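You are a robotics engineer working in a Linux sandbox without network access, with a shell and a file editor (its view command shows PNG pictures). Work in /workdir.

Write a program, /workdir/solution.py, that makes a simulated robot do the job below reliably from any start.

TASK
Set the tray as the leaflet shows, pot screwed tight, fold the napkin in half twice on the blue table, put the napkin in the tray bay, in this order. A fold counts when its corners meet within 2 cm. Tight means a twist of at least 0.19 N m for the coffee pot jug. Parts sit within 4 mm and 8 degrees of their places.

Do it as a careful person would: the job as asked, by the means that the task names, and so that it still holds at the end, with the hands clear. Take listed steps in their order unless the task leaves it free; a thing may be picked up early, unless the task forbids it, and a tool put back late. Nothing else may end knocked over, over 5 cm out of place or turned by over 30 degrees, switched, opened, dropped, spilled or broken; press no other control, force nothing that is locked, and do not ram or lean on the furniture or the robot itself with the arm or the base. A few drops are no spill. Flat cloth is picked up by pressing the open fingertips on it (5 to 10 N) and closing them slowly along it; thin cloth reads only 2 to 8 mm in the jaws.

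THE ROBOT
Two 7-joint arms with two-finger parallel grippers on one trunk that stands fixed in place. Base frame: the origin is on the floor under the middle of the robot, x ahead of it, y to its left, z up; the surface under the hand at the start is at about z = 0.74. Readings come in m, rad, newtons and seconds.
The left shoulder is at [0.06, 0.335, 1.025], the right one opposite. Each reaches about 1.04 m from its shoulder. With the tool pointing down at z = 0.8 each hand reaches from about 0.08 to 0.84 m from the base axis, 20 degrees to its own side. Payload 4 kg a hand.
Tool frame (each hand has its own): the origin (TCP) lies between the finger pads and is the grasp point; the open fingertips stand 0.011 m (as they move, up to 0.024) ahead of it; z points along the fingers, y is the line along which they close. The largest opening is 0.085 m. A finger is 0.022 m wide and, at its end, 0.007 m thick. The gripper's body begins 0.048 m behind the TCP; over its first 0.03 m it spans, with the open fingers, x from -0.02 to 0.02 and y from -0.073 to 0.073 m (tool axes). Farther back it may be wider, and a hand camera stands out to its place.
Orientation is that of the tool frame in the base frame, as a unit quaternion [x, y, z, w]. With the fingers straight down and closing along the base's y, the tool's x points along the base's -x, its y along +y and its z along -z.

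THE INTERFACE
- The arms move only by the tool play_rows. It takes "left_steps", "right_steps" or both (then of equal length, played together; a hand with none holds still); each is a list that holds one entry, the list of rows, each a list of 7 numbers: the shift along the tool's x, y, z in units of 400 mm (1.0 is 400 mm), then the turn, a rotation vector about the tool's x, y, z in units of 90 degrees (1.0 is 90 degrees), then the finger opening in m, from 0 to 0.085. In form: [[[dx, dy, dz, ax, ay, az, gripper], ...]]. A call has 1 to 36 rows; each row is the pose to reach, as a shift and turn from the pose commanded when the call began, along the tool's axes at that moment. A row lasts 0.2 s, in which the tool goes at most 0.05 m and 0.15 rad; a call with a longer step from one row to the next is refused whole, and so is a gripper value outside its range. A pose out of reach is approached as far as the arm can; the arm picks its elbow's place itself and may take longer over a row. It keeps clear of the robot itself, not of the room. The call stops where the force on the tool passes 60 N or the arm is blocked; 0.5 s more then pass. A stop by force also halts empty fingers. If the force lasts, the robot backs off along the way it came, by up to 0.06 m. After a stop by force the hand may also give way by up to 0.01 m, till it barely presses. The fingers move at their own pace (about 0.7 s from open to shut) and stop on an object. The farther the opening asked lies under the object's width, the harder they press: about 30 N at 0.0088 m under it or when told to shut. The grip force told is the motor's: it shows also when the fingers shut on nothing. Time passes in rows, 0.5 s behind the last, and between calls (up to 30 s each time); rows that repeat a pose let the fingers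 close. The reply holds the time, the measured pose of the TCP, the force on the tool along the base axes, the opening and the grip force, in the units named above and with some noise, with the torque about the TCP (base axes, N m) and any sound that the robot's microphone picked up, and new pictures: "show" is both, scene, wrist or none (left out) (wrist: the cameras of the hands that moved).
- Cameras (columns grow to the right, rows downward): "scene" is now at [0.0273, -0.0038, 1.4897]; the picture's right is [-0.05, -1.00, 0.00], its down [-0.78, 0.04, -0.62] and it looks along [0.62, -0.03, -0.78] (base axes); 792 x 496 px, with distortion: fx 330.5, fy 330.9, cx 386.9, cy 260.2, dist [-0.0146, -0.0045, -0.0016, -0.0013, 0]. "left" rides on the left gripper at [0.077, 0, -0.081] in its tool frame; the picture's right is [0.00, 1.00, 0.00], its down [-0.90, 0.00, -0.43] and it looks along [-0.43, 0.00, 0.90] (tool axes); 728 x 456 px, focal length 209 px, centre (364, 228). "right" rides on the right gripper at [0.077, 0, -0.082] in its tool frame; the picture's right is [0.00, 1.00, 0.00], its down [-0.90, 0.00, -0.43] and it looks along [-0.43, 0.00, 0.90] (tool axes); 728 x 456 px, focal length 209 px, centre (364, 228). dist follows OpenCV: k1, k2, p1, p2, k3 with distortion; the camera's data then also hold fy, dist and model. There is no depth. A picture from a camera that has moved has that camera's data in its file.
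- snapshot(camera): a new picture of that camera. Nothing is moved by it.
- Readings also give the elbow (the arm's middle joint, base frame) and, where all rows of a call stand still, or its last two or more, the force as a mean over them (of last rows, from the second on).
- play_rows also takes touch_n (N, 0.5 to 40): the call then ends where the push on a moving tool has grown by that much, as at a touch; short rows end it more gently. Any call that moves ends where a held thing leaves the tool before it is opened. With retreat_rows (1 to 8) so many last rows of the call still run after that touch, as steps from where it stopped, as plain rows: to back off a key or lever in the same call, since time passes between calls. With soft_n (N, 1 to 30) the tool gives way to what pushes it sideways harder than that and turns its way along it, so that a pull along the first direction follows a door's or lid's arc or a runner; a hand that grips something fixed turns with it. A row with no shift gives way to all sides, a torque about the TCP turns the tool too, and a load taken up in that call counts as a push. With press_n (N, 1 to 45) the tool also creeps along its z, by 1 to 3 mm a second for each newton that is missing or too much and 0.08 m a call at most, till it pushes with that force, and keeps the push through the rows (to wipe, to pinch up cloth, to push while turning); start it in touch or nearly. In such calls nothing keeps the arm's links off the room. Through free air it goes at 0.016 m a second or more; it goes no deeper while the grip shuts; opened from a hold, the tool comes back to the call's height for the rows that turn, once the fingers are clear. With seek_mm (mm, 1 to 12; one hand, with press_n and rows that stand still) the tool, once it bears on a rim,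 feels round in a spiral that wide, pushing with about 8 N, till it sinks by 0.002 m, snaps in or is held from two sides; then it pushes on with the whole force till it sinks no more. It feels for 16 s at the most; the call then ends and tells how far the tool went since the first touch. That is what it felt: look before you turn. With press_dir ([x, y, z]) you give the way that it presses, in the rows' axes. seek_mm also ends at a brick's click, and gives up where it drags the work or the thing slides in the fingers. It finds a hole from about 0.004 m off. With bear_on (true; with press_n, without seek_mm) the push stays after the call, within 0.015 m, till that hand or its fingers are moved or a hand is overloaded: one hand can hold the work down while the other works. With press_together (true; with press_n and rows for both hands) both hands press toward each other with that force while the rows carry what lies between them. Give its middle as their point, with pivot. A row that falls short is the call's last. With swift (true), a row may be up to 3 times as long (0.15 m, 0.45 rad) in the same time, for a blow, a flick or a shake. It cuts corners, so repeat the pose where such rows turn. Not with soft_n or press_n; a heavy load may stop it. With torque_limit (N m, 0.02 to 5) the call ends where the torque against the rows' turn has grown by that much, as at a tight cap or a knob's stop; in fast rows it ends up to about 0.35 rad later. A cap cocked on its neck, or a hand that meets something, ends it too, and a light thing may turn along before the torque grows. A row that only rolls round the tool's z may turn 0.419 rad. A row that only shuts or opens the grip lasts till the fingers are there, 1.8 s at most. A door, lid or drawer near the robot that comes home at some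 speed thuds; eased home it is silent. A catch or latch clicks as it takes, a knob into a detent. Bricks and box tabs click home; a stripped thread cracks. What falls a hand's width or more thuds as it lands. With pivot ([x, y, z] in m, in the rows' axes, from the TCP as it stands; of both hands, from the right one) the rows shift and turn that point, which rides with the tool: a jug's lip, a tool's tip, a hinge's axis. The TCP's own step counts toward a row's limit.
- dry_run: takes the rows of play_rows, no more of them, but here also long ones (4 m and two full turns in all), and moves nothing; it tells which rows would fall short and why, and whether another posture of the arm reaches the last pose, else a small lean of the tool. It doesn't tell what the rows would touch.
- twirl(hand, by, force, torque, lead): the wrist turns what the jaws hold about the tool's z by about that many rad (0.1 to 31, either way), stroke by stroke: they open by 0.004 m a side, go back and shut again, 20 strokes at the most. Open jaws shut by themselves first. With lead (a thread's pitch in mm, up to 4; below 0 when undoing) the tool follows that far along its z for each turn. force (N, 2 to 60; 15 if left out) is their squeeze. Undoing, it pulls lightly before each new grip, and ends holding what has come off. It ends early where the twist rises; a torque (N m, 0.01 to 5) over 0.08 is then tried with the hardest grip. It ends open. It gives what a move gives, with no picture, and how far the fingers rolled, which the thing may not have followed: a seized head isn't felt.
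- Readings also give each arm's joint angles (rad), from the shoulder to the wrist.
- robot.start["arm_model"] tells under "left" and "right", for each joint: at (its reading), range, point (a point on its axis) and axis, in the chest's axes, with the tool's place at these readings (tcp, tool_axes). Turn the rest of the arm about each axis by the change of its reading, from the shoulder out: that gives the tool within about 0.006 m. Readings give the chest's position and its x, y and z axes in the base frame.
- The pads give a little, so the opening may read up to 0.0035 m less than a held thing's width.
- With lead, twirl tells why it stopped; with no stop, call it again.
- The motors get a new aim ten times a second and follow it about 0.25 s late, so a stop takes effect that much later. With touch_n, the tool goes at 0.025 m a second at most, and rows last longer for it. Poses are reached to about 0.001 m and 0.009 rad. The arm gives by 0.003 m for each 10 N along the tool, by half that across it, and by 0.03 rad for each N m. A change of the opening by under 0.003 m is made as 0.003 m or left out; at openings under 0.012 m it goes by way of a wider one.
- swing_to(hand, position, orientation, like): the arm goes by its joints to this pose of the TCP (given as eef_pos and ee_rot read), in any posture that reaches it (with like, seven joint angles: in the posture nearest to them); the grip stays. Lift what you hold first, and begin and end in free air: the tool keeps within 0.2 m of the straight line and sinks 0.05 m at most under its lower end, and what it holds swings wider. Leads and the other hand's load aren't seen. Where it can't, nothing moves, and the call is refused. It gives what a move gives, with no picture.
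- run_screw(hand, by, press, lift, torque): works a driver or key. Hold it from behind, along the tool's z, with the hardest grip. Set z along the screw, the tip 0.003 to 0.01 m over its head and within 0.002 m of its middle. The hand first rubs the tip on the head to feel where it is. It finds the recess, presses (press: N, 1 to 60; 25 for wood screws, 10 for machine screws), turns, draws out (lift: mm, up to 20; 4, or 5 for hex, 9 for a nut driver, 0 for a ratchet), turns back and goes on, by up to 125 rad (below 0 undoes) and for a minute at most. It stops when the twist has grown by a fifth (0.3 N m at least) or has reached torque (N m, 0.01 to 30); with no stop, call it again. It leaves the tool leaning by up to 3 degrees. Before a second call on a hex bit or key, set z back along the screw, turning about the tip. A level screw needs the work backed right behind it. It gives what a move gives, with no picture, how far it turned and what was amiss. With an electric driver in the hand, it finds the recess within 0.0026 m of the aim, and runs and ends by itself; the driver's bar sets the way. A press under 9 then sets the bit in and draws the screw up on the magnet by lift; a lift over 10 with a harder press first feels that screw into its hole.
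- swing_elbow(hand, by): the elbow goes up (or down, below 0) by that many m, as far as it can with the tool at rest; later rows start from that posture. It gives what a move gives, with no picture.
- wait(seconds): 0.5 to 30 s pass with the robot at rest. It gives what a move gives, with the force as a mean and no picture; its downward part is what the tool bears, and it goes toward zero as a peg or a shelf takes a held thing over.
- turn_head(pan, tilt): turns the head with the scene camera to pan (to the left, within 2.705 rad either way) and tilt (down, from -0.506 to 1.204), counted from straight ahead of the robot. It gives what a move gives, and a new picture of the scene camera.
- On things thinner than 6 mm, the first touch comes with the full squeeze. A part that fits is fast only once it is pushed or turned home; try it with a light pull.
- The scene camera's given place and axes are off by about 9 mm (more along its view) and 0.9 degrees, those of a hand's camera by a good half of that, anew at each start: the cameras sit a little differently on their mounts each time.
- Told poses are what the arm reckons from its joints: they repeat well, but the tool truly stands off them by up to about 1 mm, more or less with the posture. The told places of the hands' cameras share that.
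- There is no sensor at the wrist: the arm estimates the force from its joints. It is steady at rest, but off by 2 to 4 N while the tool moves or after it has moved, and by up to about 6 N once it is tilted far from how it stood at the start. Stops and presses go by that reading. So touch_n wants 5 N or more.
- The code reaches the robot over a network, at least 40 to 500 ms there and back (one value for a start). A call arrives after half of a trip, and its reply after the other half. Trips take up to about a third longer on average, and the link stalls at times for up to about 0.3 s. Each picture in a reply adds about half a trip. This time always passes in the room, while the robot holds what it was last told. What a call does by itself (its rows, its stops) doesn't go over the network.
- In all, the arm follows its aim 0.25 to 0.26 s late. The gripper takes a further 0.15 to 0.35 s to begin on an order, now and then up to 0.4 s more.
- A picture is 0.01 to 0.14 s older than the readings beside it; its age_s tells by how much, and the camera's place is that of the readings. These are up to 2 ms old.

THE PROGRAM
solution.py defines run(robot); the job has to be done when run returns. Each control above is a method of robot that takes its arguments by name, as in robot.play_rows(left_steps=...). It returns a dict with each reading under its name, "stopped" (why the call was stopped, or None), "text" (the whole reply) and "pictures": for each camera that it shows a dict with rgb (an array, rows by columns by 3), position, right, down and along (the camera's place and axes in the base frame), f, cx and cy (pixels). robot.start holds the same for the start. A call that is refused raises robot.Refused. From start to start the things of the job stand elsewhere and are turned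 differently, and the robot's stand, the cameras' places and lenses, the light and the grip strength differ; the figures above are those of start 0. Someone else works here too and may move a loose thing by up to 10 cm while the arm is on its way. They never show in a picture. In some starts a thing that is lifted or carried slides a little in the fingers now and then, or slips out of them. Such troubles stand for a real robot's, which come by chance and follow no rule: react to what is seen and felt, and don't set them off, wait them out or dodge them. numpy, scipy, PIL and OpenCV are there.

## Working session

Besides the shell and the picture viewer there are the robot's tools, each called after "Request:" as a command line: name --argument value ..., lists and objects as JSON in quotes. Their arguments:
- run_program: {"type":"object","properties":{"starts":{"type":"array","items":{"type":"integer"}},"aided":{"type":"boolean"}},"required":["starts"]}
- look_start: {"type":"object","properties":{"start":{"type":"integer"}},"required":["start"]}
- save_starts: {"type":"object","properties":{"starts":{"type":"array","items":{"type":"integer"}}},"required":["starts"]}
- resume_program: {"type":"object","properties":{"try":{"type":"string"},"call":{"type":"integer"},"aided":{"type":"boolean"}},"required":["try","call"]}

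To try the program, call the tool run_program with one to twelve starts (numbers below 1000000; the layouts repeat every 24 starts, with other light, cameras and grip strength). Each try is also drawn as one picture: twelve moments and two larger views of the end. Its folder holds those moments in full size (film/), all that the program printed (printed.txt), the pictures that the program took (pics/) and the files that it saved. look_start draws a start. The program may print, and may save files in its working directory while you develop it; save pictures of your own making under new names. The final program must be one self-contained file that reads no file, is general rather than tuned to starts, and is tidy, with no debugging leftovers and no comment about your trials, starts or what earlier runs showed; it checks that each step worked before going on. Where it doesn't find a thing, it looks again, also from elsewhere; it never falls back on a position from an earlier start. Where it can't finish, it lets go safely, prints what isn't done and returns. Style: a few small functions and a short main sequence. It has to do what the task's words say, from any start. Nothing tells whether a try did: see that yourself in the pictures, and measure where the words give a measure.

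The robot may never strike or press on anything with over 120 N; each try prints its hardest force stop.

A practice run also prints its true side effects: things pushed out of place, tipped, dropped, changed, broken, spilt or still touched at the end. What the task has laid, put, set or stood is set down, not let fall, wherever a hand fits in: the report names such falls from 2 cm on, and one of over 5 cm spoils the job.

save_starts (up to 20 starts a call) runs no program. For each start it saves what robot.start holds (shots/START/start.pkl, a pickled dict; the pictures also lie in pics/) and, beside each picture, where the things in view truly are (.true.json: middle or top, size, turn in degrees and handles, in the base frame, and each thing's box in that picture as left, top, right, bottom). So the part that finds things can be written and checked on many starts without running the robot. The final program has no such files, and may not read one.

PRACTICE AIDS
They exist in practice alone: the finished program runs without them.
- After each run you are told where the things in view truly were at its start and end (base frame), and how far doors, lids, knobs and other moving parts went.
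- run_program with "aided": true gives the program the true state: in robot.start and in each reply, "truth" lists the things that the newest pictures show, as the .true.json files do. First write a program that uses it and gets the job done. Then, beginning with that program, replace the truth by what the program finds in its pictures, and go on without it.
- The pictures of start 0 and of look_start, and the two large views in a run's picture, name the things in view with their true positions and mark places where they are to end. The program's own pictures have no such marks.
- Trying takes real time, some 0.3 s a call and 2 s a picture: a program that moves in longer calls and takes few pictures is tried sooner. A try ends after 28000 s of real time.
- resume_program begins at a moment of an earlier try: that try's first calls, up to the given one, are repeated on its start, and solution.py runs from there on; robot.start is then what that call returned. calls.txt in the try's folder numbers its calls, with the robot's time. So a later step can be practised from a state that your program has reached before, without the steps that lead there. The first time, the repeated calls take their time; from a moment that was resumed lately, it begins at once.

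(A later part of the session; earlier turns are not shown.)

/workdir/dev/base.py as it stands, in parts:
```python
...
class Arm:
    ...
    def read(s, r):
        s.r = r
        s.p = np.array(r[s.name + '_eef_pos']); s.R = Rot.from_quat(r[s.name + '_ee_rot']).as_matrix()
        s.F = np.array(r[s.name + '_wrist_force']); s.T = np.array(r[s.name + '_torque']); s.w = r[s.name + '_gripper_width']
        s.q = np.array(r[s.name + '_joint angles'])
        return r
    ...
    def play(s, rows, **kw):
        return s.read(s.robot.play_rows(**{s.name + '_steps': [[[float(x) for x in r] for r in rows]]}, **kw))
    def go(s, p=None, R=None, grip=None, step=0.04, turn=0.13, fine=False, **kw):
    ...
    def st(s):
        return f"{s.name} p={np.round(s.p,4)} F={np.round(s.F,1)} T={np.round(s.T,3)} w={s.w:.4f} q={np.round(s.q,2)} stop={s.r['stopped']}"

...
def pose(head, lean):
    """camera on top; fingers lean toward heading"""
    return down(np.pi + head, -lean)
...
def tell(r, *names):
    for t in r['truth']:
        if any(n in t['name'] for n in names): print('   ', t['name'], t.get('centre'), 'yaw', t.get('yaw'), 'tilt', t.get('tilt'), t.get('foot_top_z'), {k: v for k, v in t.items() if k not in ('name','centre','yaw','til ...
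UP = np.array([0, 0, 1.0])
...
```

Request:
run_program --starts '[2]' --aided true

```text
start 2: the program ran to its end; ended at 96 s after 68 calls; force stops 0; side effects: cafe jug is still touched; picture: runs/006_start2/film.png
truly, at the start (base frame, m): coffee pot boiler middle [0.703, 0.123, 0.772], turned -106.0 degrees; coffee funnel middle [0.445, -0.117, 0.765], turned -4.0 degrees; filter gasket middle [0.41, -0.194, 0.762], turned -89.0 degrees; coffee pot lid middle [0.6, 0.07, 0.757], turned -90.0 degrees; demitasse middle [0.424, -0.275, 0.762], turned -94.0 degrees; demitasse middle [0.419, -0.346, 0.762], turned -2.0 degrees; blue sugar bowl middle [0.447, 0.119, 0.758], turned -54.0 degrees; sugar bowl lid middle [0.522, 0.14, 0.755], turned -95.0 degrees; coffee pot jug middle [0.422, 0.011, 0.775], turned -155.0 degrees; napkin middle [0.539, 0.376, 0.74], its own corners [[0.402, 0.551, 0.741], [0.366, 0.251, 0.741], [0.667, 0.208, 0.741], [0.703, 0.508, 0.742]], 100% lying open; blue table top [0.715, 0.05, 0.74], turned -90.0 degrees; tray bay top [0.62, -0.282, 0.745], turned -90.0 degrees; funnel rest middle [0.41, -0.159, 0.759], turned -89.0 degrees; coffee tray middle [0.62, -0.2, 0.75], turned -90.0 degrees
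truly, at the end (base frame, m): coffee pot boiler middle [0.673, -0.061, 0.778], turned -115.0 degrees; coffee funnel middle [0.673, -0.062, 0.787], turned -11.0 degrees; filter gasket middle [0.674, -0.061, 0.812], turned -87.0 degrees; coffee pot lid middle [0.6, 0.07, 0.757], turned -90.0 degrees; demitasse middle [0.424, -0.275, 0.762], turned -94.0 degrees; demitasse middle [0.419, -0.346, 0.762], turned -2.0 degrees; blue sugar bowl middle [0.447, 0.119, 0.758], turned -54.0 degrees; sugar bowl lid middle [0.522, 0.14, 0.755], turned -95.0 degrees; coffee pot jug middle [0.665, -0.065, 0.845], turned -152.0 degrees; napkin middle [0.539, 0.376, 0.74], its own corners [[0.402, 0.551, 0.741], [0.366, 0.251, 0.741], [0.667, 0.208, 0.741], [0.703, 0.508, 0.742]], 100% lying open; blue table top [0.715, 0.05, 0.74], turned -90.0 degrees; tray bay top [0.62, -0.282, 0.745], turned -90.0 degrees; coffee tray middle [0.62, -0.2, 0.75], turned -90.0 degrees; coffee tray leaflet middle [0.889, -0.183, 0.873], turned -89.0 degrees; funnel rest middle [0.41, -0.159, 0.759], turned -89.0 degrees
 tool got dz [-0.0011  0.0003  0.0071]
    coffee funnel [0.672, -0.062, 0.787] yaw -12.0 tilt 0 [0.762, 0.811] {}
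filter gasket at right p=[ 0.4055 -0.1963  0.781 ] F=[-1.9  0.7 -0.3] T=[-0.11 -0.44 -0.06] w=0.0640 q=[-0.02  0.61 -0.51  2.39  1.92  0.3  -1.88] stop=None
 grip right p=[ 0.4053 -0.1963  0.7812] F=[-2.1  0.9 -0.3] T=[-0.13 -0.45 -0.08] w=0.0440 q=[-0.02  0.61 -0.52  2.39  1.92  0.3  -1.88] stop=None 7.4
 over right p=[ 0.6696 -0.0639  0.8515] F=[-0.3  1.5 -0.4] T=[-0.17 -0.05 -0.12] w=0.0440 q=[ 0.04  0.96 -0.78  1.29  0.84  0.89 -0.52] stop=None
 near right p=[ 0.6697 -0.0628  0.8425] F=[-2.   0.6  0.4] T=[-0.08 -0.29 -0.11] w=0.0440 q=[ 0.04  0.97 -0.76  1.3   0.84  0.87 -0.53] stop=None
 down right p=[ 0.6703 -0.0633  0.8344] F=[-1.7  1.5  2.4] T=[-0.27 -0.3  -0.13] w=0.0432 q=[ 0.05  0.98 -0.75  1.31  0.85  0.85 -0.55] stop=stopped in row 5 (right hand): the force on the tool changed by as much as was asked; the commanded pose now lies on the row's line, as far along as the tool got dz [ 0.0003 -0.0001  0.0027]
    filter gasket [0.675, -0.061, 0.813] yaw -87.0 tilt 3 [0.809, 0.818] {}
coffee pot jug at right p=[0.431  0.0153 0.812 ] F=[-1.3  0.2  0.8] T=[ 0.02 -0.22 -0.09] w=0.0851 q=[ 0.3   0.88 -0.78  1.59  0.71  0.97 -0.87] stop=None
 grip right p=[0.4307 0.0153 0.8121] F=[-2.2  0.3  0.6] T=[-0.05 -0.32 -0.04] w=0.0728 q=[ 0.31  0.88 -0.77  1.59  0.71  0.97 -0.88] stop=None 19.4
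 over right p=[ 0.675  -0.0612  0.9107] F=[-1.6  0.4 -0.9] T=[-0.05 -0.22 -0.06] w=0.0728 q=[ 0.23  1.11 -0.77  0.61  0.67  1.57 -0.13] stop=None
 near right p=[ 0.6753 -0.0606  0.8831] F=[-1.5  0.9  1. ] T=[ 0.04 -0.3  -0.03] w=0.0728 q=[ 0.2   1.12 -0.79  0.69  0.7   1.49 -0.17] stop=None
 down right p=[ 0.6755 -0.0604  0.8819] F=[-0.5  0.8 -0.5] T=[-0.13 -0.11 -0.09] w=0.0728 q=[ 0.21  1.13 -0.78  0.68  0.69  1.5  -0.18] stop=stopped in row 4 (right hand): the force on the tool changed by as much as was asked; the commanded pose now lies on the row's line, as far along as the tool got dz [0.0005 0.0006 0.0112]
    coffee pot boiler [0.673, -0.061, 0.778] yaw -115.0 tilt 0 [0.746, 0.81] {}
    coffee funnel [0.673, -0.062, 0.787] yaw -11.0 tilt 0 [0.762, 0.811] {}
    filter gasket [0.674, -0.061, 0.812] yaw -87.0 tilt 0 [0.809, 0.815] {}
    coffee pot lid [0.6, 0.07, 0.757] yaw -90.0 tilt 0 [0.74, 0.774] {}
    coffee pot jug [0.665, -0.065, 0.845] yaw -152.0 tilt 2 [0.808, 0.883] {}
    funnel rest [0.41, -0.159, 0.759] yaw -89.0 tilt 0 [0.74, 0.779] {}
```

```bash
cd /workdir; R=$(ls -d runs/* | tail -1); echo $R; head -24 $R/printed.txt | cut -c1-220
```

```text
runs/006_start2
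left p=[0.5001 0.3997 0.9998] F=[-0.8 -0.5  1.2] T=[-0.03 -0.13 -0.02] w=0.0851 q=[-0.67  0.22 -0.57  1.85  0.12  0.8   0.06] stop=None
right p=[ 0.5002 -0.2001  1.0004] F=[-1.6  1.3  1.4] T=[-0.17 -0.18 -0.14] w=0.0851 q=[-0.41  0.39 -1.04  1.79  0.61  0.96 -0.86] stop=None
coffee pot boiler at right p=[0.6952 0.1174 0.8053] F=[-1.4  0.9  0.6] T=[-0.1  -0.27 -0.18] w=0.0723 q=[ 0.3   1.1  -0.66  1.27  1.33  0.48 -0.93] stop=None
 grip right p=[0.6952 0.1173 0.8055] F=[-1.4  0.9  0.7] T=[-0.14 -0.32 -0.21] w=0.0544 q=[ 0.3   1.1  -0.66  1.27  1.33  0.48 -0.93] stop=None 20.2
 over right p=[ 0.6664 -0.0656  0.8412] F=[-2.3  1.6 -2.5] T=[-0.2  -0.36 -0.41] w=0.0544 q=[ 0.08  0.81 -0.52  1.73  1.64  0.32 -1.44] stop=None
 near right p=[ 0.6659 -0.065   0.8225] F=[-2.4  0.1 -1.9] T=[-0.01 -0.37 -0.08] w=0.0544 q=[ 0.08  0.85 -0.53  1.75  1.81  0.33 -1.6 ] stop=None
 down right p=[ 0.6657 -0.065   0.8185] F=[-3.1 -0.1  0.1] T=[-0.11 -0.28 -0.12] w=0.0544 q=[ 0.07  0.86 -0.54  1.75  1.85  0.34 -1.63] stop=stopped in row 4 (right hand): the force on the tool changed by as much as was 
    coffee pot boiler [0.672, -0.062, 0.781] yaw -116.0 tilt 6 [0.744, 0.818] {}
coffee funnel at right p=[ 0.4402 -0.1197  0.8035] F=[-2.3  1.3  0.2] T=[-0.12 -0.37 -0.25] w=0.0659 q=[ 0.05  0.64 -0.63  2.17  1.3   0.38 -1.23] stop=None
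 grip right p=[ 0.4403 -0.1195  0.8039] F=[-1.5  1.5 -0.1] T=[-0.15 -0.28 -0.18] w=0.0461 q=[ 0.03  0.65 -0.65  2.16  1.27  0.39 -1.2 ] stop=None 19.3
 over right p=[ 0.6703 -0.0631  0.8847] F=[-1.6  1.  -0.1] T=[-0.22 -0.35 -0.13] w=0.0461 q=[ 0.02  0.95 -0.86  1.24  0.87  0.99 -0.53] stop=None
 near right p=[ 0.6704 -0.0623  0.8421] F=[-4.3 -0.8  5.4] T=[-0.02 -0.28 -0.03] w=0.0461 q=[ 0.02  1.   -0.84  1.3   0.92  0.9  -0.58] stop=None
 down right p=[ 0.6694 -0.0627  0.8329] F=[-4.2 -1.1  1.9] T=[ 0.04 -0.24 -0.05] w=0.0461 q=[ 0.02  1.   -0.82  1.3   0.92  0.89 -0.58] stop=stopped in row 5 (right hand): the force on the tool changed by as much as was 
    coffee funnel [0.672, -0.062, 0.787] yaw -12.0 tilt 0 [0.762, 0.811] {}
filter gasket at right p=[ 0.4055 -0.1963  0.781 ] F=[-1.9  0.7 -0.3] T=[-0.11 -0.44 -0.06] w=0.0640 q=[-0.02  0.61 -0.51  2.39  1.92  0.3  -1.88] stop=None
 grip right p=[ 0.4053 -0.1963  0.7812] F=[-2.1  0.9 -0.3] T=[-0.13 -0.45 -0.08] w=0.0440 q=[-0.02  0.61 -0.52  2.39  1.92  0.3  -1.88] stop=None 7.4
 over right p=[ 0.6696 -0.0639  0.8515] F=[-0.3  1.5 -0.4] T=[-0.17 -0.05 -0.12] w=0.0440 q=[ 0.04  0.96 -0.78  1.29  0.84  0.89 -0.52] stop=None
 near right p=[ 0.6697 -0.0628  0.8425] F=[-2.   0.6  0.4] T=[-0.08 -0.29 -0.11] w=0.0440 q=[ 0.04  0.97 -0.76  1.3   0.84  0.87 -0.53] stop=None
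 down right p=[ 0.6703 -0.0633  0.8344] F=[-1.7  1.5  2.4] T=[-0.27 -0.3  -0.13] w=0.0432 q=[ 0.05  0.98 -0.75  1.31  0.85  0.85 -0.55] stop=stopped in row 5 (right hand): the force on the tool changed by as much as was 
    filter gasket [0.675, -0.061, 0.813] yaw -87.0 tilt 3 [0.809, 0.818] {}
coffee pot jug at right p=[0.431  0.0153 0.812 ] F=[-1.3  0.2  0.8] T=[ 0.02 -0.22 -0.09] w=0.0851 q=[ 0.3   0.88 -0.78  1.59  0.71  0.97 -0.87] stop=None
 grip right p=[0.4307 0.0153 0.8121] F=[-2.2  0.3  0.6] T=[-0.05 -0.32 -0.04] w=0.0728 q=[ 0.31  0.88 -0.77  1.59  0.71  0.97 -0.88] stop=None 19.4
 over right p=[ 0.675  -0.0612  0.9107] F=[-1.6  0.4 -0.9] T=[-0.05 -0.22 -0.06] w=0.0728 q=[ 0.23  1.11 -0.77  0.61  0.67  1.57 -0.13] stop=None
 near right p=[ 0.6753 -0.0606  0.8831] F=[-1.5  0.9  1. ] T=[ 0.04 -0.3  -0.03] w=0.0728 q=[ 0.2   1.12 -0.79  0.69  0.7   1.49 -0.17] stop=None
```

```bash
cd /workdir; cat > dev/e4.py <<'E'
def run(robot):
    L, A = Arm(robot, 'left'), Arm(robot, 'right')
    A.grip = 0.0
    A.play(A.rows()); print(A.st())
    for k in range(7):
        rows = [[0, 0, 0, 0, 0, 0.1 * (i + 1) / (np.pi / 2), A.grip] for i in range(4)]
        r = A.play(rows, press_n=8); print(A.st())
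        if k == 0: print(r['text'])
        r = robot.snapshot(camera='scene'); tell(r, 'boiler', 'jug')
E
cat dev/base.py dev/e4.py > solution.py
```

```text
(no output)
```

Request:
resume_program --try "runs/006_start2" --call 68 --aided true

```text
start 2: the program ran to its end; ended at 109 s after 15 calls; force stops 0; side effects: cafe jug is still touched; picture: runs/007_start2/film.png
truly, at the start (base frame, m): coffee pot boiler middle [0.703, 0.123, 0.772], turned -106.0 degrees; coffee funnel middle [0.445, -0.117, 0.765], turned -4.0 degrees; filter gasket middle [0.41, -0.194, 0.762], turned -89.0 degrees; coffee pot lid middle [0.6, 0.07, 0.757], turned -90.0 degrees; demitasse middle [0.424, -0.275, 0.762], turned -94.0 degrees; demitasse middle [0.419, -0.346, 0.762], turned -2.0 degrees; blue sugar bowl middle [0.447, 0.119, 0.758], turned -54.0 degrees; sugar bowl lid middle [0.522, 0.14, 0.755], turned -95.0 degrees; coffee pot jug middle [0.422, 0.011, 0.775], turned -155.0 degrees; napkin middle [0.539, 0.376, 0.74], its own corners [[0.402, 0.551, 0.741], [0.366, 0.251, 0.741], [0.667, 0.208, 0.741], [0.703, 0.508, 0.742]], 100% lying open; blue table top [0.715, 0.05, 0.74], turned -90.0 degrees; tray bay top [0.62, -0.282, 0.745], turned -90.0 degrees; funnel rest middle [0.41, -0.159, 0.759], turned -89.0 degrees; coffee tray middle [0.62, -0.2, 0.75], turned -90.0 degrees
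truly, at the end (base frame, m): coffee pot boiler middle [0.673, -0.061, 0.778], turned -116.0 degrees; coffee funnel middle [0.673, -0.061, 0.787], turned -13.0 degrees; filter gasket middle [0.674, -0.06, 0.812], turned -88.0 degrees; coffee pot lid middle [0.6, 0.07, 0.757], turned -90.0 degrees; demitasse middle [0.424, -0.275, 0.762], turned -94.0 degrees; demitasse middle [0.419, -0.346, 0.762], turned -2.0 degrees; blue sugar bowl middle [0.447, 0.119, 0.758], turned -54.0 degrees; sugar bowl lid middle [0.522, 0.14, 0.755], turned -95.0 degrees; coffee pot jug middle [0.681, -0.053, 0.842], turned 48.0 degrees; napkin middle [0.539, 0.376, 0.74], its own corners [[0.402, 0.551, 0.741], [0.366, 0.251, 0.741], [0.667, 0.208, 0.741], [0.703, 0.508, 0.742]], 100% lying open; blue table top [0.715, 0.05, 0.74], turned -90.0 degrees; tray bay top [0.62, -0.282, 0.745], turned -90.0 degrees; coffee tray middle [0.62, -0.2, 0.75], turned -90.0 degrees; coffee tray leaflet middle [0.889, -0.183, 0.873], turned -89.0 degrees; funnel rest middle [0.41, -0.159, 0.759], turned -89.0 degrees
left_elbow: [0.127, 0.3909, 1.436]
right_eef_pos: [0.6751, -0.0608, 0.8805]
right_ee_rot: [0.999, 0.05, 0.002, 0.001]
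right_wrist_force: [-3.0, -0.4, 6.2]
right_torque: [-0.08, -0.26, -0.1]
right_gripper_width: 0.0728
right_grip_force: 32.8
right_joint angles: [0.222, 1.114, -0.709, 0.688, 0.632, 1.478, -0.55]
right_elbow: [0.428, -0.2541, 1.214]
right joints allow a turn about the tool's z of: [2.618, -3.665]
chest position: [-0.0002, 0.0001, 1.0246]
chest axes: [[1.0, 0.0, 0.0002], [0.0, 1.0, 0.0], [-0.0002, 0.0, 1.0]]
head pan, tilt: [0.072, 1.025]
    coffee pot boiler [0.673, -0.061, 0.779] yaw -115.0 tilt 1 [0.746, 0.812] {}
    coffee pot jug [0.664, -0.062, 0.844] yaw -174.0 tilt 1 [0.807, 0.88] {}
right p=[ 0.6748 -0.0612  0.8799] F=[-5.  -1.4  6.9] T=[-0.31 -0.13 -0.08] w=0.0728 q=[ 0.24  1.1  -0.63  0.69  0.56  1.46 -0.93] stop=None
    coffee pot boiler [0.673, -0.061, 0.779] yaw -116.0 tilt 1 [0.746, 0.811] {}
    coffee pot jug [0.664, -0.058, 0.843] yaw 162.0 tilt 1 [0.807, 0.879] {}
right p=[ 0.6742 -0.0612  0.8797] F=[-3.7 -0.8  5.3] T=[-0.22  0.13 -0.07] w=0.0728 q=[ 0.26  1.09 -0.56  0.69  0.5   1.46 -1.31] stop=None
    coffee pot boiler [0.673, -0.061, 0.778] yaw -116.0 tilt 1 [0.746, 0.811] {}
    coffee pot jug [0.666, -0.054, 0.843] yaw 140.0 tilt 1 [0.807, 0.879] {}
right p=[ 0.6736 -0.0611  0.8796] F=[-5.3 -1.4  6.7] T=[-0.01  0.03 -0.16] w=0.0728 q=[ 0.28  1.08 -0.48  0.69  0.43  1.44 -1.68] stop=None
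    coffee pot boiler [0.673, -0.061, 0.778] yaw -116.0 tilt 0 [0.746, 0.811] {}
    coffee pot jug [0.669, -0.052, 0.842] yaw 117.0 tilt 0 [0.807, 0.878] {}
right p=[ 0.6737 -0.0609  0.8794] F=[-3.7 -0.8  5.6] T=[-0.16  0.08 -0.03] w=0.0728 q=[ 0.3   1.06 -0.4   0.7   0.35  1.43 -2.06] stop=None
    coffee pot boiler [0.673, -0.061, 0.778] yaw -116.0 tilt 0 [0.746, 0.81] {}
    coffee pot jug [0.673, -0.051, 0.842] yaw 94.0 tilt 0 [0.807, 0.878] {}
right p=[ 0.674  -0.0607  0.8793] F=[-3.9 -0.9  5.1] T=[ 0.07 -0.03 -0.04] w=0.0728 q=[ 0.32  1.06 -0.32  0.7   0.28  1.42 -2.42] stop=None
    coffee pot boiler [0.673, -0.061, 0.778] yaw -116.0 tilt 0 [0.746, 0.811] {}
    coffee pot jug [0.677, -0.051, 0.842] yaw 71.0 tilt 1 [0.806, 0.878] {}
right p=[ 0.6742 -0.0608  0.879 ] F=[-3.4 -0.6  4.7] T=[-0.06 -0.05 -0.12] w=0.0728 q=[ 0.34  1.04 -0.24  0.7   0.21  1.41 -2.79] stop=None
    coffee pot boiler [0.673, -0.061, 0.778] yaw -116.0 tilt 1 [0.746, 0.811] {}
    coffee pot jug [0.681, -0.053, 0.842] yaw 48.0 tilt 1 [0.806, 0.878] {}
```

```bash
cd /workdir; R=$(ls -d runs/* | tail -1); echo $R; head -34 $R/printed.txt | cut -c1-220
```

```text
runs/007_start2
right p=[ 0.6756 -0.06    0.8825] F=[-0.6  0.7 -0.7] T=[-0.12 -0.12 -0.1 ] w=0.0728 q=[ 0.21  1.13 -0.78  0.68  0.69  1.5  -0.18] stop=None
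right p=[ 0.6751 -0.0608  0.8805] F=[-3.  -0.4  6.2] T=[-0.08 -0.26 -0.1 ] w=0.0728 q=[ 0.22  1.11 -0.71  0.69  0.63  1.48 -0.55] stop=None
time: 98.7
left_eef_pos: [0.5, 0.3996, 1.0]
left_ee_rot: [0.988, -0.002, 0.151, -0.002]
left_wrist_force: [-3.1, 0.8, -0.7]
left_torque: [-0.24, -0.51, -0.11]
left_gripper_width: 0.0851
left_grip_force: 0.1
left_joint angles: [-0.668, 0.223, -0.567, 1.852, 0.119, 0.801, 0.065]
left_elbow: [0.127, 0.3909, 1.436]
right_eef_pos: [0.6751, -0.0608, 0.8805]
right_ee_rot: [0.999, 0.05, 0.002, 0.001]
right_wrist_force: [-3.0, -0.4, 6.2]
right_torque: [-0.08, -0.26, -0.1]
right_gripper_width: 0.0728
right_grip_force: 32.8
right_joint angles: [0.222, 1.114, -0.709, 0.688, 0.632, 1.478, -0.55]
right_elbow: [0.428, -0.2541, 1.214]
right joints allow a turn about the tool's z of: [2.618, -3.665]
chest position: [-0.0002, 0.0001, 1.0246]
chest axes: [[1.0, 0.0, 0.0002], [0.0, 1.0, 0.0], [-0.0002, 0.0, 1.0]]
head pan, tilt: [0.072, 1.025]
    coffee pot boiler [0.673, -0.061, 0.779] yaw -115.0 tilt 1 [0.746, 0.812] {}
    coffee pot jug [0.664, -0.062, 0.844] yaw -174.0 tilt 1 [0.807, 0.88] {}
right p=[ 0.6748 -0.0612  0.8799] F=[-5.  -1.4  6.9] T=[-0.31 -0.13 -0.08] w=0.0728 q=[ 0.24  1.1  -0.63  0.69  0.56  1.46 -0.93] stop=None
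    coffee pot boiler [0.673, -0.061, 0.779] yaw -116.0 tilt 1 [0.746, 0.811] {}
    coffee pot jug [0.664, -0.058, 0.843] yaw 162.0 tilt 1 [0.807, 0.879] {}
right p=[ 0.6742 -0.0612  0.8797] F=[-3.7 -0.8  5.3] T=[-0.22  0.13 -0.07] w=0.0728 q=[ 0.26  1.09 -0.56  0.69  0.5   1.46 -1.31] stop=None
    coffee pot boiler [0.673, -0.061, 0.778] yaw -116.0 tilt 1 [0.746, 0.811] {}
    coffee pot jug [0.666, -0.054, 0.843] yaw 140.0 tilt 1 [0.807, 0.879] {}
right p=[ 0.6736 -0.0611  0.8796] F=[-5.3 -1.4  6.7] T=[-0.01  0.03 -0.16] w=0.0728 q=[ 0.28  1.08 -0.48  0.69  0.43  1.44 -1.68] stop=None
    coffee pot boiler [0.673, -0.061, 0.778] yaw -116.0 tilt 0 [0.746, 0.811] {}
    coffee pot jug [0.669, -0.052, 0.842] yaw 117.0 tilt 0 [0.807, 0.878] {}
```

```bash
cd /workdir; cat > dev/e4.py <<'E'
def roll(A, a, step=0.1, **kw):
    n = int(np.ceil(abs(a) / step))
    return A.play([[0, 0, 0, 0, 0, a * (i + 1) / n / (np.pi / 2), A.grip] for i in range(n)], **kw)
def run(robot):
    L, A = Arm(robot, 'left'), Arm(robot, 'right')
    for j in range(3):
        A.play(A.rows(grip=0.085)); p = A.p.copy(); A.go(p + 0.03 * UP); roll(A, -np.pi, 0.4); A.go(p, fine=True); A.play(A.rows(grip=0.0))
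        for k in range(4):
            r = roll(A, np.pi / 4, press_n=8); print(A.st()[:110], r['stopped'], [l for l in r['text'].split('\n') if 'sound' in l or 'hear' in l])
            r = robot.snapshot(camera='scene'); tell(r, 'boiler', 'jug')
E
cat dev/base.py dev/e4.py > solution.py
```

```text
(no output)
```

Request:
resume_program --try "runs/007_start2" --call 83 --aided true

```text
start 2: the program ran to its end; ended at 169 s after 42 calls; force stops 0; side effects: cafe jug is still touched; picture: runs/008_start2/film.png
truly, at the start (base frame, m): coffee pot boiler middle [0.703, 0.123, 0.772], turned -106.0 degrees; coffee funnel middle [0.445, -0.117, 0.765], turned -4.0 degrees; filter gasket middle [0.41, -0.194, 0.762], turned -89.0 degrees; coffee pot lid middle [0.6, 0.07, 0.757], turned -90.0 degrees; demitasse middle [0.424, -0.275, 0.762], turned -94.0 degrees; demitasse middle [0.419, -0.346, 0.762], turned -2.0 degrees; blue sugar bowl middle [0.447, 0.119, 0.758], turned -54.0 degrees; sugar bowl lid middle [0.522, 0.14, 0.755], turned -95.0 degrees; coffee pot jug middle [0.422, 0.011, 0.775], turned -155.0 degrees; napkin middle [0.539, 0.376, 0.74], its own corners [[0.402, 0.551, 0.741], [0.366, 0.251, 0.741], [0.667, 0.208, 0.741], [0.703, 0.508, 0.742]], 100% lying open; blue table top [0.715, 0.05, 0.74], turned -90.0 degrees; tray bay top [0.62, -0.282, 0.745], turned -90.0 degrees; funnel rest middle [0.41, -0.159, 0.759], turned -89.0 degrees; coffee tray middle [0.62, -0.2, 0.75], turned -90.0 degrees
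truly, at the end (base frame, m): coffee pot boiler middle [0.674, -0.061, 0.778], turned -116.0 degrees; coffee pot lid middle [0.6, 0.07, 0.757], turned -90.0 degrees; demitasse middle [0.424, -0.275, 0.762], turned -94.0 degrees; demitasse middle [0.419, -0.346, 0.762], turned -2.0 degrees; blue sugar bowl middle [0.447, 0.119, 0.758], turned -54.0 degrees; sugar bowl lid middle [0.522, 0.14, 0.755], turned -95.0 degrees; coffee pot jug middle [0.667, -0.069, 0.838], turned -131.0 degrees; napkin middle [0.539, 0.376, 0.74], its own corners [[0.402, 0.551, 0.741], [0.366, 0.251, 0.741], [0.667, 0.208, 0.741], [0.703, 0.508, 0.742]], 100% lying open; blue table top [0.715, 0.05, 0.74], turned -90.0 degrees; tray bay top [0.621, -0.282, 0.745], turned -90.0 degrees; coffee tray middle [0.621, -0.2, 0.75], turned -90.0 degrees; coffee tray leaflet middle [0.889, -0.183, 0.873], turned -89.0 degrees; funnel rest middle [0.41, -0.159, 0.759], turned -89.0 degrees
 0 [0.806, 0.876] {}
right p=[ 0.6745 -0.0608  0.879 ] F=[-4.6 -0.4  8. ] T=[ 0.16  0.08 -0.04] w=0.0728 q=[ 0.37  1.04 -0.13  0.7  None []
    coffee pot boiler [0.674, -0.061, 0.778] yaw -116.0 tilt 1 [0.746, 0.811] {}
    coffee pot jug [0.668, -0.068, 0.841] yaw -132.0 tilt 1 [0.805, 0.877] {}
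right p=[ 0.6743 -0.0615  0.8782] F=[-3.3 -0.2  8. ] T=[-0.11 -0.16 -0.05] w=0.0728 q=[ 0.22  1.12 -0.71  0.69 None []
    coffee pot boiler [0.673, -0.061, 0.778] yaw -116.0 tilt 0 [0.746, 0.81] {}
    coffee pot jug [0.663, -0.062, 0.84] yaw -176.0 tilt 0 [0.805, 0.875] {}
right p=[ 0.6738 -0.0619  0.8778] F=[-2.1  0.   7.5] T=[-0.17 -0.05 -0.08] w=0.0728 q=[ 0.25  1.09 -0.56  0.7  None []
    coffee pot boiler [0.673, -0.061, 0.778] yaw -116.0 tilt 0 [0.746, 0.81] {}
    coffee pot jug [0.666, -0.054, 0.84] yaw 138.0 tilt 0 [0.805, 0.875] {}
right p=[ 0.6735 -0.062   0.8775] F=[-2.   0.2  7.4] T=[-0.07  0.   -0.12] w=0.0728 q=[ 0.29  1.06 -0.41  0.7  None []
    coffee pot boiler [0.673, -0.061, 0.778] yaw -116.0 tilt 0 [0.746, 0.81] {}
    coffee pot jug [0.673, -0.051, 0.84] yaw 94.0 tilt 0 [0.804, 0.875] {}
right p=[ 0.6734 -0.0618  0.8773] F=[-4.1 -0.4  7.2] T=[ 0.01 -0.05 -0.11] w=0.0728 q=[ 0.33  1.04 -0.25  0.71 None []
    coffee pot boiler [0.673, -0.061, 0.778] yaw -116.0 tilt 0 [0.746, 0.81] {}
    coffee pot jug [0.68, -0.053, 0.839] yaw 49.0 tilt 0 [0.804, 0.874] {}
right p=[ 0.674  -0.0615  0.8771] F=[-2.9 -0.3  7.6] T=[-0.02 -0.15 -0.16] w=0.0728 q=[ 0.24  1.09 -0.63  0.71 None []
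    coffee pot boiler [0.673, -0.061, 0.778] yaw -116.0 tilt 0 [0.746, 0.81] {}
    coffee pot jug [0.684, -0.06, 0.839] yaw 4.0 tilt 0 [0.804, 0.874] {}
right p=[ 0.6739 -0.0615  0.8767] F=[-2.2  0.2  8.1] T=[-0.06  0.03 -0.08] w=0.0728 q=[ 0.28  1.07 -0.48  0.71 None []
    coffee pot boiler [0.673, -0.061, 0.778] yaw -116.0 tilt 0 [0.746, 0.81] {}
    coffee pot jug [0.681, -0.068, 0.839] yaw -41.0 tilt 0 [0.804, 0.874] {}
right p=[ 0.6736 -0.0615  0.8763] F=[-3.5  0.8  6. ] T=[-0.3   0.   -0.05] w=0.0728 q=[ 0.32  1.06 -0.32  0.7  None []
    coffee pot boiler [0.673, -0.061, 0.778] yaw -116.0 tilt 0 [0.746, 0.81] {}
    coffee pot jug [0.674, -0.071, 0.838] yaw -86.0 tilt 0 [0.803, 0.873] {}
right p=[ 0.6736 -0.0614  0.8759] F=[-2.9 -0.2  7.2] T=[0.27 0.09 0.03] w=0.0728 q=[ 0.36  1.03 -0.16  0.72  0 None []
    coffee pot boiler [0.674, -0.061, 0.778] yaw -116.0 tilt 0 [0.746, 0.81] {}
    coffee pot jug [0.667, -0.069, 0.838] yaw -131.0 tilt 0 [0.803, 0.873] {}
```

```bash
cd /workdir; R=$(ls -d runs/* | tail -1); echo $R; head -10 $R/printed.txt | cut -c1-220
```

```text
runs/008_start2
right p=[ 0.6746 -0.0616  0.8796] F=[-4.2 -0.5  7.2] T=[-0.32 -0.11 -0.14] w=0.0728 q=[ 0.24  1.09 -0.6   0.7  None []
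    coffee pot boiler [0.673, -0.061, 0.778] yaw -116.0 tilt 0 [0.746, 0.81] {}
    coffee pot jug [0.683, -0.061, 0.841] yaw 3.0 tilt 0 [0.806, 0.877] {}
right p=[ 0.6743 -0.0621  0.8792] F=[-4.8 -1.2  7.4] T=[-0.37  0.14 -0.24] w=0.0728 q=[ 0.28  1.08 -0.45  0.68 None []
    coffee pot boiler [0.673, -0.061, 0.778] yaw -116.0 tilt 0 [0.746, 0.81] {}
    coffee pot jug [0.681, -0.068, 0.841] yaw -42.0 tilt 0 [0.806, 0.876] {}
right p=[ 0.6736 -0.062   0.8786] F=[-5.  -0.6  7.3] T=[-0.15  0.23  0.  ] w=0.0728 q=[ 0.32  1.05 -0.29  0.7  None []
    coffee pot boiler [0.673, -0.061, 0.778] yaw -116.0 tilt 0 [0.746, 0.81] {}
    coffee pot jug [0.674, -0.071, 0.841] yaw -87.0 tilt 0 [0.806, 0.876] {}
right p=[ 0.6745 -0.0608  0.879 ] F=[-4.6 -0.4  8. ] T=[ 0.16  0.08 -0.04] w=0.0728 q=[ 0.37  1.04 -0.13  0.7  None []
```

```bash
cd /workdir; cat > dev/e4.py <<'E'
def roll(A, a, step=0.1, **kw):
    n = int(np.ceil(abs(a) / step))
    return A.play([[0, 0, 0, 0, 0, a * (i + 1) / n / (np.pi / 2), A.grip] for i in range(n)], **kw)
def brief(robot):
    r = robot.snapshot(camera='scene')
    return ' '.join(f"{t['name'][-4:]} {t['centre']} y{t['yaw']} t{t['tilt']}" for t in r['truth'] if t['name'][-3:] in ('jug', 'ler', 'ray'))
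def run(robot):
    L, A = Arm(robot, 'left'), Arm(robot, 'right')
    for j in range(3):
        A.play(A.rows(grip=0.085)); p = A.p.copy(); A.go(p + 0.03 * UP); roll(A, -np.pi, 0.4); A.go(p, fine=True); A.play(A.rows(grip=0.0))
        for k in range(4):
            r = roll(A, np.pi / 4, press_n=5, torque_limit=0.15); print(A.p[2], A.F, A.T[2], (r['stopped'] or '')[:100], brief(robot))
            if r['stopped']: print(r['text']); return
E
cat dev/base.py dev/e4.py > solution.py
```

```text
(no output)
```

Request:
resume_program --try "runs/008_start2" --call 125 --aided true

```text
start 2: the program ran to its end; ended at 181 s after 8 calls; force stops 0; side effects: cafe jug is still touched; picture: runs/009_start2/film.png
truly, at the start (base frame, m): coffee pot boiler middle [0.703, 0.123, 0.772], turned -106.0 degrees; coffee funnel middle [0.445, -0.117, 0.765], turned -4.0 degrees; filter gasket middle [0.41, -0.194, 0.762], turned -89.0 degrees; coffee pot lid middle [0.6, 0.07, 0.757], turned -90.0 degrees; demitasse middle [0.424, -0.275, 0.762], turned -94.0 degrees; demitasse middle [0.419, -0.346, 0.762], turned -2.0 degrees; blue sugar bowl middle [0.447, 0.119, 0.758], turned -54.0 degrees; sugar bowl lid middle [0.522, 0.14, 0.755], turned -95.0 degrees; coffee pot jug middle [0.422, 0.011, 0.775], turned -155.0 degrees; napkin middle [0.539, 0.376, 0.74], its own corners [[0.402, 0.551, 0.741], [0.366, 0.251, 0.741], [0.667, 0.208, 0.741], [0.703, 0.508, 0.742]], 100% lying open; blue table top [0.715, 0.05, 0.74], turned -90.0 degrees; tray bay top [0.62, -0.282, 0.745], turned -90.0 degrees; funnel rest middle [0.41, -0.159, 0.759], turned -89.0 degrees; coffee tray middle [0.62, -0.2, 0.75], turned -90.0 degrees
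truly, at the end (base frame, m): coffee pot boiler middle [0.674, -0.061, 0.778], turned -114.0 degrees; coffee pot lid middle [0.6, 0.07, 0.757], turned -90.0 degrees; demitasse middle [0.424, -0.275, 0.762], turned -94.0 degrees; demitasse middle [0.419, -0.346, 0.762], turned -2.0 degrees; blue sugar bowl middle [0.447, 0.119, 0.758], turned -54.0 degrees; sugar bowl lid middle [0.522, 0.14, 0.755], turned -95.0 degrees; coffee pot jug middle [0.665, -0.067, 0.838], turned -145.0 degrees; napkin middle [0.539, 0.376, 0.74], its own corners [[0.402, 0.551, 0.741], [0.366, 0.251, 0.741], [0.667, 0.208, 0.741], [0.703, 0.508, 0.742]], 100% lying open; blue table top [0.715, 0.05, 0.74], turned -90.0 degrees; tray bay top [0.621, -0.282, 0.745], turned -90.0 degrees; coffee tray middle [0.621, -0.2, 0.75], turned -90.0 degrees; coffee tray leaflet middle [0.889, -0.183, 0.873], turned -89.0 degrees; funnel rest middle [0.41, -0.159, 0.759], turned -89.0 degrees
0.8754 [-1.3  0.1  0. ] -0.06 stopped in row 4 (right hand): the torque grew by the amount asked; the commanded pose is now the me iler [0.674, -0.061, 0.778] y-114.0 t0  jug [0.665, -0.067, 0.838] y-145.0 t0 tray [0.621, -0.2, 0.75] y-90.0 t0
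time: 180.6
left_eef_pos: [0.5002, 0.3996, 0.9999]
left_ee_rot: [0.989, -0.002, 0.15, -0.002]
left_wrist_force: [-2.2, -0.6, -0.7]
left_torque: [-0.06, -0.39, 0.01]
left_gripper_width: 0.0851
left_grip_force: 0.0
left_joint angles: [-0.667, 0.223, -0.565, 1.852, 0.117, 0.801, 0.066]
left_elbow: [0.127, 0.3909, 1.436]
right_eef_pos: [0.6737, -0.0618, 0.8754]
right_ee_rot: [0.955, 0.297, 0.001, 0.003]
right_wrist_force: [-1.3, 0.1, 0.0]
right_torque: [-0.15, -0.18, -0.06]
right_gripper_width: 0.0728
right_grip_force: 33.1
right_joint angles: [0.187, 1.147, -0.866, 0.705, 0.777, 1.501, -0.103]
right_elbow: [0.436, -0.267, 1.2019]
right joints allow a turn about the tool's z of: [3.142, -3.142]
chest position: [0.0, 0.0001, 1.0246]
chest axes: [[1.0, 0.0, 0.0], [0.0, 1.0, 0.0], [0.0, 0.0, 1.0]]
head pan, tilt: [0.072, 1.025]
stopped in row 4 (right hand): the torque grew by the amount asked; the commanded pose is now the measured one
```

```bash
cd /workdir; cat > dev/e4.py <<'E'
def roll(A, a, step=0.1, **kw):
    n = int(np.ceil(abs(a) / step))
    return A.play([[0, 0, 0, 0, 0, a * (i + 1) / n / (np.pi / 2), A.grip] for i in range(n)], **kw)
def brief(robot):
    r = robot.snapshot(camera='scene')
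    return ' '.join(f"{t['name'][-4:]} {t['centre']} y{t['yaw']} t{t['tilt']}" for t in r['truth'] if t['name'][-3:] in ('jug', 'ler', 'ray'))
def run(robot):
    L, A = Arm(robot, 'left'), Arm(robot, 'right')
    for j in range(3):
        A.play(A.rows(grip=0.085)); p = A.p.copy(); A.go(p + 0.03 * UP); roll(A, -np.pi, 0.4); A.go(p, fine=True); A.play(A.rows(grip=0.0))
        for k in range(4):
            r = roll(A, np.pi / 4, press_n=5); print(A.p[2], A.F, A.T[2], (r['stopped'] or '')[:100], brief(robot))
E
cat dev/base.py dev/e4.py > solution.py
```

```text
(no output)
```

Request:
resume_program --try "runs/008_start2" --call 125 --aided true

```text
start 2: the program ran to its end; ended at 230 s after 42 calls; force stops 0; side effects: cafe jug is still touched; picture: runs/010_start2/film.png
truly, at the start (base frame, m): coffee pot boiler middle [0.703, 0.123, 0.772], turned -106.0 degrees; coffee funnel middle [0.445, -0.117, 0.765], turned -4.0 degrees; filter gasket middle [0.41, -0.194, 0.762], turned -89.0 degrees; coffee pot lid middle [0.6, 0.07, 0.757], turned -90.0 degrees; demitasse middle [0.424, -0.275, 0.762], turned -94.0 degrees; demitasse middle [0.419, -0.346, 0.762], turned -2.0 degrees; blue sugar bowl middle [0.447, 0.119, 0.758], turned -54.0 degrees; sugar bowl lid middle [0.522, 0.14, 0.755], turned -95.0 degrees; coffee pot jug middle [0.422, 0.011, 0.775], turned -155.0 degrees; napkin middle [0.539, 0.376, 0.74], its own corners [[0.402, 0.551, 0.741], [0.366, 0.251, 0.741], [0.667, 0.208, 0.741], [0.703, 0.508, 0.742]], 100% lying open; blue table top [0.715, 0.05, 0.74], turned -90.0 degrees; tray bay top [0.62, -0.282, 0.745], turned -90.0 degrees; funnel rest middle [0.41, -0.159, 0.759], turned -89.0 degrees;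 coffee tray middle [0.62, -0.2, 0.75], turned -90.0 degrees
truly, at the end (base frame, m): coffee pot boiler middle [0.674, -0.061, 0.778], turned 97.0 degrees; coffee pot lid middle [0.6, 0.07, 0.757], turned -90.0 degrees; demitasse middle [0.424, -0.275, 0.762], turned -94.0 degrees; demitasse middle [0.419, -0.346, 0.762], turned -2.0 degrees; blue sugar bowl middle [0.447, 0.119, 0.758], turned -54.0 degrees; sugar bowl lid middle [0.522, 0.14, 0.755], turned -95.0 degrees; coffee pot jug middle [0.68, -0.053, 0.838], turned 52.0 degrees; napkin middle [0.539, 0.376, 0.74], its own corners [[0.402, 0.551, 0.741], [0.366, 0.251, 0.741], [0.667, 0.208, 0.741], [0.703, 0.508, 0.742]], 100% lying open; blue table top [0.715, 0.05, 0.74], turned -90.0 degrees; tray bay top [0.621, -0.281, 0.745], turned -90.0 degrees; coffee tray middle [0.621, -0.199, 0.75], turned -90.0 degrees; coffee tray leaflet middle [0.889, -0.183, 0.873], turned -89.0 degrees; funnel rest middle [0.41, -0.159, 0.759], turned -89.0 degrees
0.8753 [-3.   0.1  5.3] 0.15  iler [0.673, -0.061, 0.778] y-132.0 t0  jug [0.663, -0.062, 0.838] y-176.0 t0 tray [0.621, -0.2, 0.75] y-90.0 t0
0.8749 [-2.3  0.2  3.2] -0.05  iler [0.674, -0.061, 0.778] y-176.0 t0  jug [0.666, -0.055, 0.838] y139.0 t0 tray [0.621, -0.2, 0.75] y-90.0 t0
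0.8747 [-2.3  0.7  4.8] 0.17  iler [0.673, -0.061, 0.778] y139.0 t0  jug [0.672, -0.051, 0.838] y95.0 t0 tray [0.621, -0.2, 0.75] y-90.0 t0
0.8747 [-1.4 -0.3  4.6] -0.07  iler [0.673, -0.061, 0.778] y94.0 t0  jug [0.68, -0.053, 0.838] y50.0 t0 tray [0.621, -0.2, 0.75] y-90.0 t0
0.8752 [-2.1 -0.1  3.9] 0.1  iler [0.672, -0.061, 0.778] y50.0 t0  jug [0.683, -0.06, 0.838] y5.0 t0 tray [0.621, -0.2, 0.75] y-90.0 t0
0.8751 [-2.3 -1.7  5.9] 0.12  iler [0.673, -0.061, 0.778] y5.0 t0  jug [0.681, -0.068, 0.838] y-40.0 t0 tray [0.621, -0.2, 0.75] y-90.0 t0
0.8751 [-1.6 -1.8  6.7] 0.18  iler [0.672, -0.061, 0.778] y-40.0 t0  jug [0.674, -0.071, 0.838] y-84.0 t0 tray [0.621, -0.2, 0.75] y-90.0 t0
0.8752 [-1.6 -1.9  4. ] 0.05  iler [0.674, -0.061, 0.778] y-85.0 t0  jug [0.667, -0.069, 0.838] y-129.0 t0 tray [0.621, -0.2, 0.75] y-90.0 t0
0.8745 [-2.3 -0.2  4.3] -0.04  iler [0.673, -0.061, 0.778] y-129.0 t0  jug [0.663, -0.062, 0.838] y-174.0 t0 tray [0.621, -0.2, 0.75] y-90.0 t0
0.8744 [-3.4 -0.8  5.8] -0.04  iler [0.673, -0.061, 0.778] y-174.0 t0  jug [0.665, -0.055, 0.838] y141.0 t0 tray [0.621, -0.2, 0.75] y-90.0 t0
0.8742 [-1.7 -0.8  5. ] 0.09  iler [0.673, -0.061, 0.778] y142.0 t0  jug [0.672, -0.051, 0.838] y97.0 t0 tray [0.621, -0.199, 0.75] y-90.0 t0
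0.8736 [ 0.5 -1.   3.3] 0.04  iler [0.674, -0.061, 0.778] y97.0 t0  jug [0.68, -0.053, 0.838] y52.0 t0 tray [0.621, -0.199, 0.75] y-90.0 t0
```

```bash
cd /workdir
cat > dev/e4.py <<'E'
def roll(A, a, step=0.1, **kw):
    n = int(np.ceil(abs(a) / step))
    return A.play([[0, 0, 0, 0, 0, a * (i + 1) / n / (np.pi / 2), A.grip] for i in range(n)], **kw)
def brief(robot):
    r = robot.snapshot(camera='scene')
    return ' '.join(f"{t['name'][-4:]} {t['centre']} y{t['yaw']} t{t['tilt']}" for t in r['truth'] if t['name'][-3:] in ('jug', 'ler', 'ray'))
def tq(robot, A):
    o = []
    for k in range(2): A.read(robot.wait(seconds=1)); o.append(float(A.T[2]))
    return o, A.F
def run(robot):
    L, A = Arm(robot, 'left'), Arm(robot, 'right')
    A.play(A.rows(grip=0.085)); p = A.p.copy(); A.go(p + 0.03 * UP); roll(A, -np.pi, 0.4); A.go(p + 0.002*UP, fine=True)
    for f in (10, 20, 30, 40):
        A.play(A.rows(grip=0.0))
        A.play([[0,0,0,0,0,0,0]] * 6, press_n=f, bear_on=True); print('pressed', A.p[2], tq(robot, A))
        r = roll(A, 0.7, 0.07, press_n=f, bear_on=True); print(f, A.p[2], A.F, A.T[2], tq(robot, A), (r['stopped'] or '')[:100], brief(robot))
        A.play(A.rows(grip=0.08)); print('   open', A.p[2], tq(robot, A), brief(robot))
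E
cat dev/base.py dev/e4.py > solution.py
```

```text
(no output)
```

Request:
resume_program --try "runs/010_start2" --call 167 --aided true

```text
start 2: the program ran to its end; ended at 309 s after 53 calls; force stops 0; side effects: cafe jug is still touched; picture: runs/011_start2/film.png
truly, at the start (base frame, m): coffee pot boiler middle [0.703, 0.123, 0.772], turned -106.0 degrees; coffee funnel middle [0.445, -0.117, 0.765], turned -4.0 degrees; filter gasket middle [0.41, -0.194, 0.762], turned -89.0 degrees; coffee pot lid middle [0.6, 0.07, 0.757], turned -90.0 degrees; demitasse middle [0.424, -0.275, 0.762], turned -94.0 degrees; demitasse middle [0.419, -0.346, 0.762], turned -2.0 degrees; blue sugar bowl middle [0.447, 0.119, 0.758], turned -54.0 degrees; sugar bowl lid middle [0.522, 0.14, 0.755], turned -95.0 degrees; coffee pot jug middle [0.422, 0.011, 0.775], turned -155.0 degrees; napkin middle [0.539, 0.376, 0.74], its own corners [[0.402, 0.551, 0.741], [0.366, 0.251, 0.741], [0.667, 0.208, 0.741], [0.703, 0.508, 0.742]], 100% lying open; blue table top [0.715, 0.05, 0.74], turned -90.0 degrees; tray bay top [0.62, -0.282, 0.745], turned -90.0 degrees; funnel rest middle [0.41, -0.159, 0.759], turned -89.0 degrees; coffee tray middle [0.62, -0.2, 0.75], turned -90.0 degrees
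truly, at the end (base frame, m): coffee pot boiler middle [0.676, -0.06, 0.778], turned -48.0 degrees; coffee pot lid middle [0.6, 0.07, 0.757], turned -90.0 degrees; demitasse middle [0.424, -0.275, 0.762], turned -94.0 degrees; demitasse middle [0.419, -0.346, 0.762], turned -2.0 degrees; blue sugar bowl middle [0.447, 0.119, 0.758], turned -54.0 degrees; sugar bowl lid middle [0.522, 0.14, 0.755], turned -95.0 degrees; coffee pot jug middle [0.676, -0.07, 0.838], turned -92.0 degrees; napkin middle [0.539, 0.376, 0.74], its own corners [[0.402, 0.551, 0.741], [0.366, 0.251, 0.741], [0.667, 0.208, 0.741], [0.703, 0.508, 0.742]], 100% lying open; blue table top [0.715, 0.05, 0.74], turned -90.0 degrees; tray bay top [0.622, -0.28, 0.745], turned -90.0 degrees; coffee tray middle [0.623, -0.198, 0.75], turned -90.0 degrees; coffee tray leaflet middle [0.889, -0.183, 0.873], turned -89.0 degrees; funnel rest middle [0.41, -0.159, 0.759], turned -89.0 degrees
pressed 0.8738 ([-0.12, -0.12], array([-1.3, -1.9,  9.1]))
10 0.8704 [-1.1 -2.4 10.4] 0.18 ([0.02, -0.04], array([-1. , -2. , 10.4]))  iler [0.673, -0.062, 0.778] y69.0 t0  jug [0.682, -0.057, 0.838] y25.0 t0 tray [0.621, -0.199, 0.75] y-90.0 t0
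   open 0.8634 ([-0.18, -0.17], array([-0.1,  0.1,  1. ])) iler [0.673, -0.062, 0.778] y69.0 t0  jug [0.682, -0.057, 0.838] y25.0 t0 tray [0.621, -0.199, 0.75] y-90.0 t0
pressed 0.8632 ([-0.13, -0.09], array([-4.4, -2.9, 19.4]))
20 0.8488 [-1.5 -2.3 12.6] 0.3 ([0.03, -0.05], array([-4.1, -2.6, 19.5]))  iler [0.674, -0.061, 0.778] y31.0 t0  jug [0.684, -0.063, 0.838] y-14.0 t0 tray [0.621, -0.199, 0.75] y-90.0 t0
   open 0.8335 ([0.0, -0.01], array([-1.1, -0.4,  6.2])) iler [0.674, -0.06, 0.778] y31.0 t0  jug [0.684, -0.063, 0.838] y-14.0 t0 tray [0.621, -0.199, 0.75] y-90.0 t0
pressed 0.8335 ([0.0, -0.01], array([-7.6, -4.1, 30. ]))
30 0.8333 [-9.6 -3.9 30.6] 0.77 ([0.32, 0.16], array([-8.9, -3.3, 30.2]))  iler [0.674, -0.06, 0.778] y-9.0 t0  jug [0.681, -0.068, 0.838] y-53.0 t0 tray [0.622, -0.198, 0.75] y-90.0 t0
   open 0.8335 ([-0.06, -0.07], array([-6.6, -1.9, 28.1])) iler [0.675, -0.06, 0.778] y-9.0 t0  jug [0.681, -0.068, 0.838] y-54.0 t0 tray [0.622, -0.198, 0.75] y-90.0 t0
pressed 0.8332 ([-0.07, -0.05], array([-8.9, -3.6, 39.3]))
40 0.8328 [-7.8 -3.4 39.9] 0.89 ([0.3, 0.04], array([-7. , -2. , 39.8]))  iler [0.676, -0.06, 0.778] y-47.0 t0  jug [0.676, -0.07, 0.838] y-92.0 t0 tray [0.623, -0.198, 0.75] y-90.0 t0
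   open 0.8305 ([-0.01, -0.02], array([-6.2, -1.3, 35.7])) iler [0.676, -0.06, 0.778] y-48.0 t0  jug [0.676, -0.07, 0.838] y-92.0 t0 tray [0.623, -0.198, 0.75] y-90.0 t0
```

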